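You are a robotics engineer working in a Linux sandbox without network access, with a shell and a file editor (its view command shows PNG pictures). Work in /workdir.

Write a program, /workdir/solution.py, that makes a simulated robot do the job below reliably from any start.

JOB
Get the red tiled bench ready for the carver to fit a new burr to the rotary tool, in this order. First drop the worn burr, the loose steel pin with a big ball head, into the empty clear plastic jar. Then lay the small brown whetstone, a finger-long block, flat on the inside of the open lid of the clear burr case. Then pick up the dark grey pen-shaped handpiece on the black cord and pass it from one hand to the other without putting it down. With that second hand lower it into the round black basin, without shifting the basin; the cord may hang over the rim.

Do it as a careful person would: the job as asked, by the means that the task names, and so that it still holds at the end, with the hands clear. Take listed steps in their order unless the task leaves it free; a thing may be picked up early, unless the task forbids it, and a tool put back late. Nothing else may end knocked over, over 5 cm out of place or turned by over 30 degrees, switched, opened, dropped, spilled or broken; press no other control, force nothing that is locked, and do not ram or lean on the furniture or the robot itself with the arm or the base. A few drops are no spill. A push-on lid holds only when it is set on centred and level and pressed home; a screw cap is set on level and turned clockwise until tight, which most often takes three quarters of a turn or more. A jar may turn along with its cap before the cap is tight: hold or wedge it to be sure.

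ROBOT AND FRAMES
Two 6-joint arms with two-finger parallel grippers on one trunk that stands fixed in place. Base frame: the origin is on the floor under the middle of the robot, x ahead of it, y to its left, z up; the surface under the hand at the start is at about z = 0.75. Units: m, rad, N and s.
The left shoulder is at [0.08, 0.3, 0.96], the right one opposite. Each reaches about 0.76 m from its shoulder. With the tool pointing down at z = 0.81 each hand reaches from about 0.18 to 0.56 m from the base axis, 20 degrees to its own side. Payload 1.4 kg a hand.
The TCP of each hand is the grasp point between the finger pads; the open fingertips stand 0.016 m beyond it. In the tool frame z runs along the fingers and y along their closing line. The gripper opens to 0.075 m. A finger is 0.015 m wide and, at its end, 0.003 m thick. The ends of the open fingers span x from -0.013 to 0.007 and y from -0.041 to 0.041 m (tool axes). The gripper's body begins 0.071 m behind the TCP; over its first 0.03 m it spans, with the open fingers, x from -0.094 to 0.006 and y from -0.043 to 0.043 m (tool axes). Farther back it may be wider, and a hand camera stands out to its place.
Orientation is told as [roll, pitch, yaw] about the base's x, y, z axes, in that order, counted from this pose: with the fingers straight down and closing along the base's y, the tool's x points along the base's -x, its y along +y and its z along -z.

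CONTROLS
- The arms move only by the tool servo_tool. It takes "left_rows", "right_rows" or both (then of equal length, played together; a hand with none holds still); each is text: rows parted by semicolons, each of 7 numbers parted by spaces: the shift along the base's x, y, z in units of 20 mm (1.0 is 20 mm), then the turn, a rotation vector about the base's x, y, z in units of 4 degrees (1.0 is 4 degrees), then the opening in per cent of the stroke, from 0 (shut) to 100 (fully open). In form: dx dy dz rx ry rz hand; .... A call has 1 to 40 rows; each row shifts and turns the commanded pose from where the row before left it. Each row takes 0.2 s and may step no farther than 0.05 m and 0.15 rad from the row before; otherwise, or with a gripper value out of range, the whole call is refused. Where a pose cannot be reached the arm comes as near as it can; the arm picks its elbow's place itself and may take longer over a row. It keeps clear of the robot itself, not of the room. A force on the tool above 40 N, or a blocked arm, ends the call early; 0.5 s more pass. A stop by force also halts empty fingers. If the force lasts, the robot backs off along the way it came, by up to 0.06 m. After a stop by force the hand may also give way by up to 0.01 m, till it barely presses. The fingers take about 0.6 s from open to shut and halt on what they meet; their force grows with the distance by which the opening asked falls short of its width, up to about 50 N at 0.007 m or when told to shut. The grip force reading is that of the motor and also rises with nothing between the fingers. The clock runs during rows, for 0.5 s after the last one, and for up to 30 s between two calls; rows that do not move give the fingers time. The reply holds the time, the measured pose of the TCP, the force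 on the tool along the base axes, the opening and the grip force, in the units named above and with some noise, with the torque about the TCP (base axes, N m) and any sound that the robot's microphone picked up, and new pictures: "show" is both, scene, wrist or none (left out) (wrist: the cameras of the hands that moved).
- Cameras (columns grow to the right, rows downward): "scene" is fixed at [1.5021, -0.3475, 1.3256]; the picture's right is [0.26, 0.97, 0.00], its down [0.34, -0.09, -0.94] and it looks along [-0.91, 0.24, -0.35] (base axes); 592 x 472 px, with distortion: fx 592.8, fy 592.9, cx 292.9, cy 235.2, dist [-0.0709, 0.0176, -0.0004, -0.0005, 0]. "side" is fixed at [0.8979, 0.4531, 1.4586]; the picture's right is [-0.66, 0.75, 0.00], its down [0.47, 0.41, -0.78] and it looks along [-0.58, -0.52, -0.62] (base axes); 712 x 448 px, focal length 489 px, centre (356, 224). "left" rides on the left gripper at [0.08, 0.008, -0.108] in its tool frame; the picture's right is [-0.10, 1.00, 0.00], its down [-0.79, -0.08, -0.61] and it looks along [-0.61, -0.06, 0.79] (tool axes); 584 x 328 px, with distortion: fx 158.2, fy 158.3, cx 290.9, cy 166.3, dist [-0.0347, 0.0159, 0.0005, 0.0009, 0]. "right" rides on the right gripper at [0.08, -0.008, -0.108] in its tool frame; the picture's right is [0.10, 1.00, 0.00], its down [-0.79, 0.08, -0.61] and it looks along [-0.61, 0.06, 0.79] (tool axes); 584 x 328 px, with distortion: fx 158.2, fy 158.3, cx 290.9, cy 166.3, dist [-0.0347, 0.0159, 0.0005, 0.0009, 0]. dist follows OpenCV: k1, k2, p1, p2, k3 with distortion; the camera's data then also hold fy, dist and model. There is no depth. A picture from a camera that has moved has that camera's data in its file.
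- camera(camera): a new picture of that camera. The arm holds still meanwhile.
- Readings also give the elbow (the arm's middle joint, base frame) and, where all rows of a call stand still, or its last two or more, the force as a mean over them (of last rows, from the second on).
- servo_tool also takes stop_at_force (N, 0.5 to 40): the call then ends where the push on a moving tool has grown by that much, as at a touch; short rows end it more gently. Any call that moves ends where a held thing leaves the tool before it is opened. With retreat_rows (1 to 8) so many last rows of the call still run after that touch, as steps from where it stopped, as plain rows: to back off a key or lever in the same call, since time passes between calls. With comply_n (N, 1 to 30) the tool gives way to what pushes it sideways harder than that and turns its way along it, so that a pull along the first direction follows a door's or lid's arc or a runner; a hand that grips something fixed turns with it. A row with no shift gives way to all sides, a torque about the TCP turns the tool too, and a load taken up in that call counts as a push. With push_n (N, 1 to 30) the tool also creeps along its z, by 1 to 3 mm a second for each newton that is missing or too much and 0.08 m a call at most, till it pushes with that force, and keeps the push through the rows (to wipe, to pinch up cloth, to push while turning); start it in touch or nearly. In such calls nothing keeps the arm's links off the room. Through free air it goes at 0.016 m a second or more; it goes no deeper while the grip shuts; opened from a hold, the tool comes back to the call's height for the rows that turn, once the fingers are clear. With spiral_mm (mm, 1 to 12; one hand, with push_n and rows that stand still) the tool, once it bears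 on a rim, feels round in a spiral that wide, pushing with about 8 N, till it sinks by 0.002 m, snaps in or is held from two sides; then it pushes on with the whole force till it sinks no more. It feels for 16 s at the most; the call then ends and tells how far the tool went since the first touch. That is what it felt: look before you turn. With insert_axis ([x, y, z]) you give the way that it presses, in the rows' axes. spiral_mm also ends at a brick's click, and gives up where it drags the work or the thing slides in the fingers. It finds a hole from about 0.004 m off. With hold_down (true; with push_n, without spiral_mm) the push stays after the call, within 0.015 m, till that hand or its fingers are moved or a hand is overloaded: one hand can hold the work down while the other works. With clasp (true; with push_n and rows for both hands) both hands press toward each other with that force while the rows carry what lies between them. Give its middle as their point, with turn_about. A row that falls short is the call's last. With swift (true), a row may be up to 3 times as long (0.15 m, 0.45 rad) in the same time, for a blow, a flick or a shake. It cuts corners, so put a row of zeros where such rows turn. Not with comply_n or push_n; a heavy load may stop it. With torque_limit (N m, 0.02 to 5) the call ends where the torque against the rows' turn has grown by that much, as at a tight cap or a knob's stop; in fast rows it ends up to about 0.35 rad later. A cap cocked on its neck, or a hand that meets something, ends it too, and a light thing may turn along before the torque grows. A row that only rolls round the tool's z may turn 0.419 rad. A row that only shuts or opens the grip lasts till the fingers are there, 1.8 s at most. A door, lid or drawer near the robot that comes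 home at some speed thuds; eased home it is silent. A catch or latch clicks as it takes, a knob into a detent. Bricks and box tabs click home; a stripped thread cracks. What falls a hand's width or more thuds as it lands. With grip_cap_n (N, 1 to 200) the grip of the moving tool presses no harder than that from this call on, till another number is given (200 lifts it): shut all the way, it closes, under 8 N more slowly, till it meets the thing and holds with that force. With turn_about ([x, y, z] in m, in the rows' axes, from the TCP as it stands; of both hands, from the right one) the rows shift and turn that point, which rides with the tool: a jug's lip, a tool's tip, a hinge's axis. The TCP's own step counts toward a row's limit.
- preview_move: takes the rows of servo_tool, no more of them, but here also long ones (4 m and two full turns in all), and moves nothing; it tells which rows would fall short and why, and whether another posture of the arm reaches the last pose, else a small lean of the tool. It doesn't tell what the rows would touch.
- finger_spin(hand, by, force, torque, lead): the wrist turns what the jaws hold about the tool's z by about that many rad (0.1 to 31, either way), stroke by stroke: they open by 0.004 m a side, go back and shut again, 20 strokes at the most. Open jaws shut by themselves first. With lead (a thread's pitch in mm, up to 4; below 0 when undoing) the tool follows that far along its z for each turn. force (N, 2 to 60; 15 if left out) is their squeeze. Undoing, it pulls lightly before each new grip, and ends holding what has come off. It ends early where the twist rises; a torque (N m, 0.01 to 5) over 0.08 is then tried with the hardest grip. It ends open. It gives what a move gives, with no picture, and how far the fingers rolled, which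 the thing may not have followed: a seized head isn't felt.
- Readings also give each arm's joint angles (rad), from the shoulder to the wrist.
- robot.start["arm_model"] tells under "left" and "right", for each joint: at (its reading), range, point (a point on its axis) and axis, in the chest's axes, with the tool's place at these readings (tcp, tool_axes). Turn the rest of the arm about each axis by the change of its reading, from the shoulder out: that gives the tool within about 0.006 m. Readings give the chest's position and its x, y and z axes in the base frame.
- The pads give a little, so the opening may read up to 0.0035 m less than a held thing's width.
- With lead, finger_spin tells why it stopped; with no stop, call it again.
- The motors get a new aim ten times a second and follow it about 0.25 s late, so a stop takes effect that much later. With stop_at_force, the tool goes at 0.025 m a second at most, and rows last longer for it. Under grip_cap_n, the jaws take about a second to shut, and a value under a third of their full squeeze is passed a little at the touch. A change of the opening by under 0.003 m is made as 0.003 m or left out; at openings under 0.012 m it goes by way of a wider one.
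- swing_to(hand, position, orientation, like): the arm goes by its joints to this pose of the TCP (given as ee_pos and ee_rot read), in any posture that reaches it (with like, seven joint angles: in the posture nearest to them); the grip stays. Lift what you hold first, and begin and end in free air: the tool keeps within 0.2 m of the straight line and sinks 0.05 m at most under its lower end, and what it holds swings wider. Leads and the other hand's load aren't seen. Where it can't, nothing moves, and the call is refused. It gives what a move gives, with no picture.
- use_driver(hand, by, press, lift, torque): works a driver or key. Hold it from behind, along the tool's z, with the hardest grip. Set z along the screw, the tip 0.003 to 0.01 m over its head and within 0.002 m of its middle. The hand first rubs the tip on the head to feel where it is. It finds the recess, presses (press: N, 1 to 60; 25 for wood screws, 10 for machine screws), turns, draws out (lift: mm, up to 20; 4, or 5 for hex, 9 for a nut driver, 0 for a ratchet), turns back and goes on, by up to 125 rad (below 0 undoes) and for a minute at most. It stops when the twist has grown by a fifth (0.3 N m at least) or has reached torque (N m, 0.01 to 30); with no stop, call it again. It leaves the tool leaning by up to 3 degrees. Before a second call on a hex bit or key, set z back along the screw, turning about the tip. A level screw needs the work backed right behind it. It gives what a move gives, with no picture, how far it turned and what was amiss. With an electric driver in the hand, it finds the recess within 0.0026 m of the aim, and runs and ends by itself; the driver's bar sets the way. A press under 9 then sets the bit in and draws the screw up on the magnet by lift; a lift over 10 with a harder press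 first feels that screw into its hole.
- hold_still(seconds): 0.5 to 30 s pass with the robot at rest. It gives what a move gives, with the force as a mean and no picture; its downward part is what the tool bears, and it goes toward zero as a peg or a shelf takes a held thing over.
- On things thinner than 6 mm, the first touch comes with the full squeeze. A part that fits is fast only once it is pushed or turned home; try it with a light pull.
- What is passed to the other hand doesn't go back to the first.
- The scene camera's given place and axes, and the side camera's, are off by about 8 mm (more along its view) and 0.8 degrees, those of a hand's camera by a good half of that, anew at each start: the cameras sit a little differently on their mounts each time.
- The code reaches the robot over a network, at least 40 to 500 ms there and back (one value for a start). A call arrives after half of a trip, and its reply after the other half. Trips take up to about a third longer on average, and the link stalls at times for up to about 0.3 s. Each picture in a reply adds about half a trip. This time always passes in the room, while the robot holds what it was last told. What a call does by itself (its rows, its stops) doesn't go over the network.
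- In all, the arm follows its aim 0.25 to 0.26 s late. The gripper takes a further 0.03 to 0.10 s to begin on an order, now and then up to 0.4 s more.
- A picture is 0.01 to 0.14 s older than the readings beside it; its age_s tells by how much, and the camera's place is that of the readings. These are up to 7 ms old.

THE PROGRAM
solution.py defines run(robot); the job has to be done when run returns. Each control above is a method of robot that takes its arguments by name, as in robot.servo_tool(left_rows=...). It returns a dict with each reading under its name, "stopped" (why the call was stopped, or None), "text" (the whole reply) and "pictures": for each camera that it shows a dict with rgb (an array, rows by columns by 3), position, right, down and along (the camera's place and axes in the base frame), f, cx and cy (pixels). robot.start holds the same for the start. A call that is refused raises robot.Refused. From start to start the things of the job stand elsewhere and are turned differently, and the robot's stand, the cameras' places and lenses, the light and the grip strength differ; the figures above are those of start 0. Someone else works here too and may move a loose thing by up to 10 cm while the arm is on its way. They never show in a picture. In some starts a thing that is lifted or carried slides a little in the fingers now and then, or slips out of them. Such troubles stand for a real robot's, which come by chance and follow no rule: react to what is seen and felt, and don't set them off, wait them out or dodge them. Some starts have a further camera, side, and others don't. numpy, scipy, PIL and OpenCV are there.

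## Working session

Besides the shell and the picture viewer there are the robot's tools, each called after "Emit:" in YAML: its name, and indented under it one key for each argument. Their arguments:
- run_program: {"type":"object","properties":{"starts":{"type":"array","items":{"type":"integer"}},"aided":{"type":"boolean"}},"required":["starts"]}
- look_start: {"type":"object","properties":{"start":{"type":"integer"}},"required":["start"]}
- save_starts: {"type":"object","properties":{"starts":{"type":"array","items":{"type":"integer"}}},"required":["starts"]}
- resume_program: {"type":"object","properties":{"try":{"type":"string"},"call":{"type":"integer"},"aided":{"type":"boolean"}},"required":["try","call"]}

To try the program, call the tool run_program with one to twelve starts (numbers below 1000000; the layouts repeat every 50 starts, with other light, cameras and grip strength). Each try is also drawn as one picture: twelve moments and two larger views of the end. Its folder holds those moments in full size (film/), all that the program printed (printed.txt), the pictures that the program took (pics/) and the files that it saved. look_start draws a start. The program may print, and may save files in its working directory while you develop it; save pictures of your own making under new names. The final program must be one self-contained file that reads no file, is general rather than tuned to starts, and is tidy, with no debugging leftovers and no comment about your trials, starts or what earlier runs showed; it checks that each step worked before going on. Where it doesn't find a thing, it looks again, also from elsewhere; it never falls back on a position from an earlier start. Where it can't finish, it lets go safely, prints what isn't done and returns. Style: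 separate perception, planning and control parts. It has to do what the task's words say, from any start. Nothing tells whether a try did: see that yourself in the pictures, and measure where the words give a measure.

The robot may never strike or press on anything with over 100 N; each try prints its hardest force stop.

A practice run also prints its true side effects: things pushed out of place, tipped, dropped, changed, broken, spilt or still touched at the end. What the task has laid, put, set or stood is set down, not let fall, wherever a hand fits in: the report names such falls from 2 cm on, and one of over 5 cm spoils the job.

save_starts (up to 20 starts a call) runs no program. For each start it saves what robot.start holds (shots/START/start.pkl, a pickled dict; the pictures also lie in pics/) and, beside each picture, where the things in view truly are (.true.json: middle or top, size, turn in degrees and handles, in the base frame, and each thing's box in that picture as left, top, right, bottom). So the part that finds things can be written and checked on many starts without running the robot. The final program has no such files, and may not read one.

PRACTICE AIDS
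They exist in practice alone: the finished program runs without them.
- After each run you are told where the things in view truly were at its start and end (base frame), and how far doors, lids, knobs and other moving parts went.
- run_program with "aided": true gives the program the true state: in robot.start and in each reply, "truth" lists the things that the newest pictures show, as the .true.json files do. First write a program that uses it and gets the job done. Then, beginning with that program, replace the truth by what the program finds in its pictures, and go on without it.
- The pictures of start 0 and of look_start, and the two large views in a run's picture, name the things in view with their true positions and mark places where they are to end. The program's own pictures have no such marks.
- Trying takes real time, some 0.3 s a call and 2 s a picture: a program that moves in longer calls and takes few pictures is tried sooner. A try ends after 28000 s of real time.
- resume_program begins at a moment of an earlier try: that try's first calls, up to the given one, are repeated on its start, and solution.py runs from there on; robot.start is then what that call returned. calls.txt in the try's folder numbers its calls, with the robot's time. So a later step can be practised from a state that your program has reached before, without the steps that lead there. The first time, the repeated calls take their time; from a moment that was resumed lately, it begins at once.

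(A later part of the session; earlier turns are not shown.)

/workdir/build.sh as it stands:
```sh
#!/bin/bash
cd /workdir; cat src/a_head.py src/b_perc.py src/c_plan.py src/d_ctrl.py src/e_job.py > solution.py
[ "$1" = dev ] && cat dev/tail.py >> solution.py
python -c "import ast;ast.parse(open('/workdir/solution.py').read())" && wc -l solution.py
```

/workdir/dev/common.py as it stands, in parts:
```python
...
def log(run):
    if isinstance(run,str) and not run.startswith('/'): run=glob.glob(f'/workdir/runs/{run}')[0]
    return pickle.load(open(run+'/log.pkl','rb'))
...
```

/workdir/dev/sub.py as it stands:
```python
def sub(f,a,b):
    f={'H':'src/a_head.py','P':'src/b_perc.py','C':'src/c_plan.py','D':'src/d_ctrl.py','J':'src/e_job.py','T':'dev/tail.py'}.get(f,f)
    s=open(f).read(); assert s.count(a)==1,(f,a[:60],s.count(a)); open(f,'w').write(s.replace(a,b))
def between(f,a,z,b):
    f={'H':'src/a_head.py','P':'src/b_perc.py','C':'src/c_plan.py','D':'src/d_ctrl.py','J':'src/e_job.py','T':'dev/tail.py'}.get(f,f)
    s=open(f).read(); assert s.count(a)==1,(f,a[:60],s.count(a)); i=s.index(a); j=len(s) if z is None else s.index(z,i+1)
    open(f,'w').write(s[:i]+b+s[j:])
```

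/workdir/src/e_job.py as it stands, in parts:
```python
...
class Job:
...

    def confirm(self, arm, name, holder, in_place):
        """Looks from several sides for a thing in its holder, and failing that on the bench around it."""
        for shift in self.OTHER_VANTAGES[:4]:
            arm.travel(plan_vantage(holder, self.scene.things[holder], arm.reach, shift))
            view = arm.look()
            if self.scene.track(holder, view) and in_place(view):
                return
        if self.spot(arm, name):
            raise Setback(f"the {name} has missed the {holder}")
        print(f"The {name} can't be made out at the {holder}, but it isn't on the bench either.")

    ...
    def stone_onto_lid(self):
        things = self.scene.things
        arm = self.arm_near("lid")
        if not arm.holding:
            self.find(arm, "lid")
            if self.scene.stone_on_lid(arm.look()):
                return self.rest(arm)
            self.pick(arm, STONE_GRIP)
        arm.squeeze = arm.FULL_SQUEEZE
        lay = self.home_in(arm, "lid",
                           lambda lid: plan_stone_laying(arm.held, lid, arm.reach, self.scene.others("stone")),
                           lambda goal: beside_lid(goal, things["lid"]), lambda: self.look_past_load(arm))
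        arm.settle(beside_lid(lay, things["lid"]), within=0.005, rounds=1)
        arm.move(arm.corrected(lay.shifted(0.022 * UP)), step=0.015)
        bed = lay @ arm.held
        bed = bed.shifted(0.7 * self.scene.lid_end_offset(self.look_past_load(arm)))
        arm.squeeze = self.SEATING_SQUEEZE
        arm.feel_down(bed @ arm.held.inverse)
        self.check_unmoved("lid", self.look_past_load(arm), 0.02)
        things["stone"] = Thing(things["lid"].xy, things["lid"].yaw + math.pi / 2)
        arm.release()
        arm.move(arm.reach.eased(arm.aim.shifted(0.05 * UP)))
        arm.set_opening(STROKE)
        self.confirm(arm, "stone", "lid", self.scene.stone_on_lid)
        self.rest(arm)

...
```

```bash
cd /workdir && cp dev/final_v1.py solution.py; for s in 24614 38 39 42 48; do echo == $s; grep -E "shows lid|slid stone|!!|track stone" runs/028_start$s/notes.txt | cut -c1-120 | grep -v unseen; done; echo; grep -E "burr|jar|STOP|!!" runs/028_start42/notes.txt | cut -c1-150
```

```text
== 24614
56 shows lid [-20.  28.] 33 False:0.33
58 track stone pick/find/spot [0.249 0.22 ] -15 s=0.87 rise=0 err=[-17.  12.] 1
60 track stone pick/home_in [0.254 0.219] -16 s=0.80 rise=0 err=[-12.  11.] -0
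74 !! Setback in laying the whetstone on the lid: the left arm stopped: stopped in row 6 (left hand): the held thing lef
84 shows lid [-17.  28.] 33 False:0.35
86 track stone pick/find/spot [0.248 0.225] -15 s=0.94 rise=0 err=[-11.  13.] 1
88 track stone pick/home_in [0.245 0.223] -16 s=0.91 rise=0 err=[-14.  11.] -0
102 slid stone [-16.   0.  16.] by 16.2 op 0.0273
104 slid stone [-15.   0.  16.] by -0.9 op 0.0273
106 slid stone [-15.   0.  16.] by 0.2 op 0.0273
109 slid stone [-15.   0.  16.] by -0.7 op 0.0273
119 slid stone [-14.   0.  16.] by -0.8 op 0.0279
124 shows lid [-1.  2.] -3 True:0.97
125 !! Done.
== 38
59 shows lid [16. 20.] -45 False:0.28
61 track stone pick/find/spot [0.407 0.244] -43 s=0.97 rise=0 err=[-2. -2.] 1
63 track stone pick/home_in [0.386 0.299] -44 s=0.78 rise=0 err=[-2. -4.] 1
65 track stone pick/home_in [0.387 0.303] -44 s=0.95 rise=0 err=[-1. -0.] 1
82 slid stone [ 1.  0. 16.] by -0.6 op 0.027
84 slid stone [ 1.  0. 16.] by -0.1 op 0.027
87 slid stone [ 1.  0. 16.] by -0.5 op 0.027
98 slid stone [ 3.  0. 15.] by -1.4 op 0.0278
103 shows lid [-31.  21.] 2 False:0.87
105 shows lid [-27.  23.] 2 False:0.96
107 shows lid [-28. -26.] 15 False:0.82
109 shows lid [-33.  23.] 12 False:0.84
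111 track stone confirm/spot [0.495 0.203] -89 s=0.69 rise=0 err=[-17.  -2.] -1
111 !! Setback in laying the whetstone on the lid: the stone has missed the lid.
120 shows lid [-31.  22.] 5 False:0.84
122 track stone pick/find/spot [0.495 0.185] -74 s=0.70 rise=0 err=[-17. -20.] 14
124 track stone pick/home_in [0.503 0.206] -83 s=0.73 rise=0 err=[-9.  1.] 5
126 track stone pick/home_in [0.507 0.204] -84 s=0.80 rise=0 err=[-5. -1.] 4
138 slid stone [ 3.  0. 15.] by -2.6 op 0.0272
140 slid stone [ 2.  0. 15.] by 0.2 op 0.0272
143 slid stone [ 2.  0. 15.] by 0.2 op 0.0272
153 slid stone [ 2.  0. 15.] by 0.1 op 0.0278
158 shows lid [-5.  8.] 3 True:0.95
159 !! Done.
== 39
56 shows lid [-20.  28.] 34 False:0.34
58 track stone pick/find/spot [0.389 0.391] 85 s=0.95 rise=0 err=[8. 3.] 3
60 track stone pick/home_in [0.387 0.392] 83 s=0.98 rise=0 err=[6. 4.] 1
73 slid stone [-0.  0. 16.] by 0.3 op 0.0274
75 slid stone [-1.  0. 16.] by 0.6 op 0.0274
77 slid stone [-1.  0. 16.] by -0.3 op 0.0274
80 slid stone [-1.  0. 16.] by 0.4 op 0.0274
88 slid stone [-1.  0. 16.] by -0.2 op 0.0279
93 shows lid [20.  9.] -1 False:0.92
95 shows lid [20.  8.] -1 False:0.97
97 shows lid [21.  8.] -2 False:0.99
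99 shows lid [18. 26.] 0 True:0.81
100 !! Done.
== 42
41 !! Setback in dropping the burr into the jar: the burr isn't in the right hand.
86 shows lid [-27.  24.] 34 False:0.33
88 track stone pick/find/spot [0.407 0.273] 73 s=0.93 rise=0 err=[ 2. -5.] 3
90 track stone pick/home_in [0.407 0.277] 69 s=0.99 rise=0 err=[ 2. -1.] -1
104 slid stone [-1.  0. 16.] by 1.1 op 0.027
106 slid stone [-1.  0. 16.] by -0.1 op 0.027
117 slid stone [ 1.  0. 16.] by -1.6 op 0.0279
122 shows lid [-8. 24.] -1 True:0.95
123 !! Done.
== 48
57 shows lid [19. 25.] 38 False:0.41
59 track stone pick/find/spot [0.282 0.381] -45 s=0.94 rise=0 err=[-12.   7.] -1
61 track stone pick/home_in [0.285 0.377] -40 s=0.90 rise=0 err=[-9.  3.] 4
77 slid stone [-7.  0. 17.] by 7.3 op 0.0274
79 slid stone [-6.  0. 16.] by -0.9 op 0.0274
81 slid stone [-7.  0. 16.] by 0.8 op 0.0274
95 slid stone [-4.  0. 16.] by -3.4 op 0.0278
100 shows lid [-27.   6.] 0 False:0.72
102 shows lid [-25.  23.] 0 False:0.89
104 shows lid [-20.  -6.] 32 False:0.69
106 shows lid [-15.   0.] 30 False:0.71
108 track stone confirm/spot NONE
110 track stone confirm/spot NONE
112 track stone confirm/spot [0.449 0.317] 66 s=0.71 rise=0 err=[-10.  11.] -26
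112 !! Setback in laying the whetstone on the lid: the stone has missed the lid.
121 shows lid [-28.   6.] 2 False:0.76
123 track stone pick/find/spot [0.433 0.305] -88 s=0.70 rise=0 err=[-26.  -1.] -0
125 track stone pick/home_in [0.455 0.312] -87 s=0.80 rise=0 err=[-4.  6.] 1
127 track stone pick/home_in [0.456 0.308] -87 s=0.80 rise=0 err=[-3.  2.] 1
141 slid stone [-2.  0. 16.] by 1.8 op 0.0274
143 slid stone [-3.  0. 17.] by 1.4 op 0.0274
157 slid stone [-1.  0. 16.] by -2.6 op 0.0278
162 shows lid [-1.  8.] 1 True:0.97
163 !! Done.

20 search jar [ 0.538 -0.352] 0 s=0.85 rise=-2 err=[-12.  -2.] 0
20 search burr [ 0.451 -0.179] 3 s=0.99 rise=0 err=[-5. -9.] 3
22 track burr pick/find/spot [ 0.452 -0.177] 4 s=1.00 rise=0 err=[-4. -7.] 4
24 track burr pick/home_in [ 0.451 -0.172] 4 s=1.00 rise=0 err=[-5. -2.] 4
41 !! Setback in dropping the burr into the jar: the burr isn't in the right hand.
50 track burr pick/find/spot [ 0.45  -0.151] -19 s=0.98 rise=0 err=[-6. -8.] 5
52 track burr pick/home_in [ 0.452 -0.144] -20 s=1.00 rise=0 err=[-4. -1.] 4
68 slid burr [-1. -0. 16.] by -1.5 op 0.0015
70 track jar find/spot [ 0.543 -0.353] 0 s=0.79 rise=-1 err=[-7. -3.] 0
72 slid burr [-1. -0. 16.] by 0.1 op 0.0015
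72 track jar home_in/look_past_load [ 0.546 -0.351] 0 s=0.68 rise=-3 err=[-4. -1.] 0
78 slid burr [-1. -0. 16.] by unseen op 0.0015
123 !! Done.
```

```bash
cd /workdir && python3 - <<'E'
import sys; sys.path.insert(0,'dev')
from sub import *
sub('J','''    def confirm(self, arm, name, holder, in_place):''','''    def confirm(self, arm, name, holder, in_place, looks=4):''')
sub('J','''        for shift in self.OTHER_VANTAGES[:4]:''','''        for shift in self.OTHER_VANTAGES[:looks]:''')
sub('J','''self.confirm(arm, "stone", "lid", self.scene.stone_on_lid)''','''self.confirm(arm, "stone", "lid", self.scene.stone_on_lid, looks=2)''')
E
python3 - <<'E'
import sys; sys.path.insert(0,'/workdir/dev')
from ev import *
L=log('028_start42')
for i in range(24,44):
    n,k,o=L[i]; t=[t for t in o.get('truth',[]) if t['name']=='round burr']
    r=k.get('reading',o)
    print(i,k['tag'].split('/',1)[-1],np.round(r['right_ee_pos'],4),r['right_opening'],r['right_wrist_force'] if 'right_wrist_force' in r else '',(t[0]['centre'],t[0]['yaw']) if t else '')
E
```

```text
24 pick/home_in [ 0.4458 -0.1802  0.7894] 0.075 [3.8, 0.6, -0.4] ([0.456, -0.17, 0.753], -90.0)
25 pick [ 0.4458 -0.1805  0.7894] 0.0285 [2.1, 0.4, -0.8] ([0.456, -0.17, 0.753], -90.0)
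26 pick [ 0.4436 -0.1728  0.7927] 0.0285 [1.3, -0.9, -2.4] ([0.456, -0.17, 0.753], -90.0)
27 pick [ 0.4464 -0.1722  0.7981] 0.0285 [2.9, 0.2, -1.3] ([0.456, -0.17, 0.753], -90.0)
28 pick [ 0.4464 -0.1717  0.798 ] 0.0285 [2.0, 0.5, -0.2] ([0.456, -0.17, 0.753], -90.0)
29 pick/feel_down [ 0.4474 -0.1716  0.7831] 0.0285 [-0.1, -0.3, 0.9] ([0.456, -0.17, 0.753], -90.0)
30 pick/feel_down [ 0.4473 -0.1721  0.7815] 0.0285 [0.2, -0.3, 1.4] ([0.456, -0.17, 0.753], -90.0)
31 pick/feel_down [ 0.4457 -0.1721  0.7785] 0.0285 [-0.4, 0.5, 1.5] ([0.456, -0.17, 0.753], -90.0)
32 pick/feel_down [ 0.4463 -0.1715  0.7751] 0.0285 [0.9, 0.1, 2.0] ([0.456, -0.17, 0.753], -90.0)
33 pick/feel_down [ 0.4457 -0.1726  0.7722] 0.0285 [0.0, -0.6, 2.3] ([0.456, -0.17, 0.753], -90.0)
34 pick/feel_down [ 0.4459 -0.1728  0.7699] 0.0285 [-0.3, -0.1, 2.4] ([0.456, -0.17, 0.753], -90.0)
35 pick/feel_down [ 0.4459 -0.1722  0.7669] 0.0285 [-0.5, 0.1, 2.1] ([0.456, -0.17, 0.753], -90.0)
36 pick/feel_down [ 0.4459 -0.1724  0.7658] 0.0285 [-0.5, 0.4, 3.5] ([0.456, -0.17, 0.753], -90.0)
37 pick/feel_down [ 0.4458 -0.1718  0.7655] 0.0285 [-2.4, -0.8, 5.6] ([0.456, -0.17, 0.753], -90.0)
38 pick/feel_down [ 0.4459 -0.1721  0.7655] 0.0285 [-1.9, -1.2, 6.0] ([0.456, -0.17, 0.753], -90.0)
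39 pick/feel_down [ 0.4459 -0.1721  0.7655] 0.0285 [-2.2, -1.1, 5.5] ([0.456, -0.17, 0.753], -90.0)
40 pick [ 0.4459 -0.1721  0.7655] 0.0285 [-2.2, -1.1, 5.5] ([0.456, -0.17, 0.753], -90.0)
41 pick/close_on [ 0.4493 -0.1756  0.765 ] 0.0 [-1.3, -1.8, 5.5] ([0.455, -0.17, 0.753], -87.0)
42 release [ 0.4498 -0.1707  0.7654] 0.018 [-1.2, -1.0, 3.6] ([0.456, -0.143, 0.753], 66.0)
43 recover [ 0.4344 -0.1746  0.7891] 0.018 [3.1, 0.8, -0.6] ([0.456, -0.143, 0.753], 66.0)
```

```bash
cd /workdir && ./build.sh && cp solution.py dev/final_v2.py && awk 'length>120' solution.py; grep -c "development only" solution.py; diff dev/final_v1.py solution.py
```

```text
1468 solution.py
0
419a420
> LID_WALLS = replace(OUTLINES["lid"], edges=OUTLINES["lid"].edges[:3], least_score=0.75)
422c423
< STONE_ON_LID = stone_outline("dark", (STONE_HEIGHT,), 0.12)
---
> STONE_ON_LID = replace(stone_outline("dark", (STONE_HEIGHT,), 0.12), least_score=0.75)
564c565,566
<     match = locate(view, HELD_OUTLINES[name], Thing(np.zeros(2)), (0.02, 0.001), 0.05, view.pose @ held)
---
>     play = OBLONG_BULK[name][1] - 0.005
>     match = locate(view, HELD_OUTLINES[name], Thing(np.zeros(2)), (play, 0.001), 0.05, view.pose @ held)
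575c577
<     SIZE_STIFFNESS = {"stone": 100, "lid": 200, "handpiece": 100}
---
>     SIZE_STIFFNESS = {"stone": 500, "lid": 200, "handpiece": 100}
649,653c651,657
<         """Whether the whetstone shows within the lid's walls, give or take its shadow."""
<         floor = self.things["lid"].on() @ Pose(LID_FLOOR * UP, slant(math.pi / 2))
<         stone = locate(view, STONE_ON_LID, Thing(np.zeros(2)), 0.022, 0.8, floor)
<         extent = np.abs(floor.to_local(stone.on(floor).to_base(bulk_points("stone")))).max(axis=0) - 0.004
<         return stone.score >= STONE_ON_LID.least_score and (extent[:2] < (LID_LENGTH / 2, LID_WIDTH / 2)).all()
---
>         """Whether the whetstone shows within the lid's walls; beside it there is some allowance for its shadow."""
>         lid = locate(view, LID_WALLS, self.things["lid"], 0.035, 0.1)
>         floor = lid.on() @ Pose(LID_FLOOR * UP, slant(math.pi / 2))
>         stone = locate(view, STONE_ON_LID, Thing(np.zeros(2)), (0.03, 0.022), 0.8, floor)
>         along, across, _ = np.abs(floor.to_local(stone.on(floor).to_base(bulk_points("stone")))).max(axis=0)
>         return (lid.score >= LID_WALLS.least_score and stone.score >= STONE_ON_LID.least_score
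>                 and along < LID_LENGTH / 2 and across < LID_WIDTH / 2 + 0.004)
1217c1221
<     def confirm(self, arm, name, holder, in_place):
---
>     def confirm(self, arm, name, holder, in_place, looks=4):
1219c1223
<         for shift in self.OTHER_VANTAGES[:4]:
---
>         for shift in self.OTHER_VANTAGES[:looks]:
1349c1353
<         self.confirm(arm, "stone", "lid", self.scene.stone_on_lid)
---
>         self.confirm(arm, "stone", "lid", self.scene.stone_on_lid, looks=2)
```

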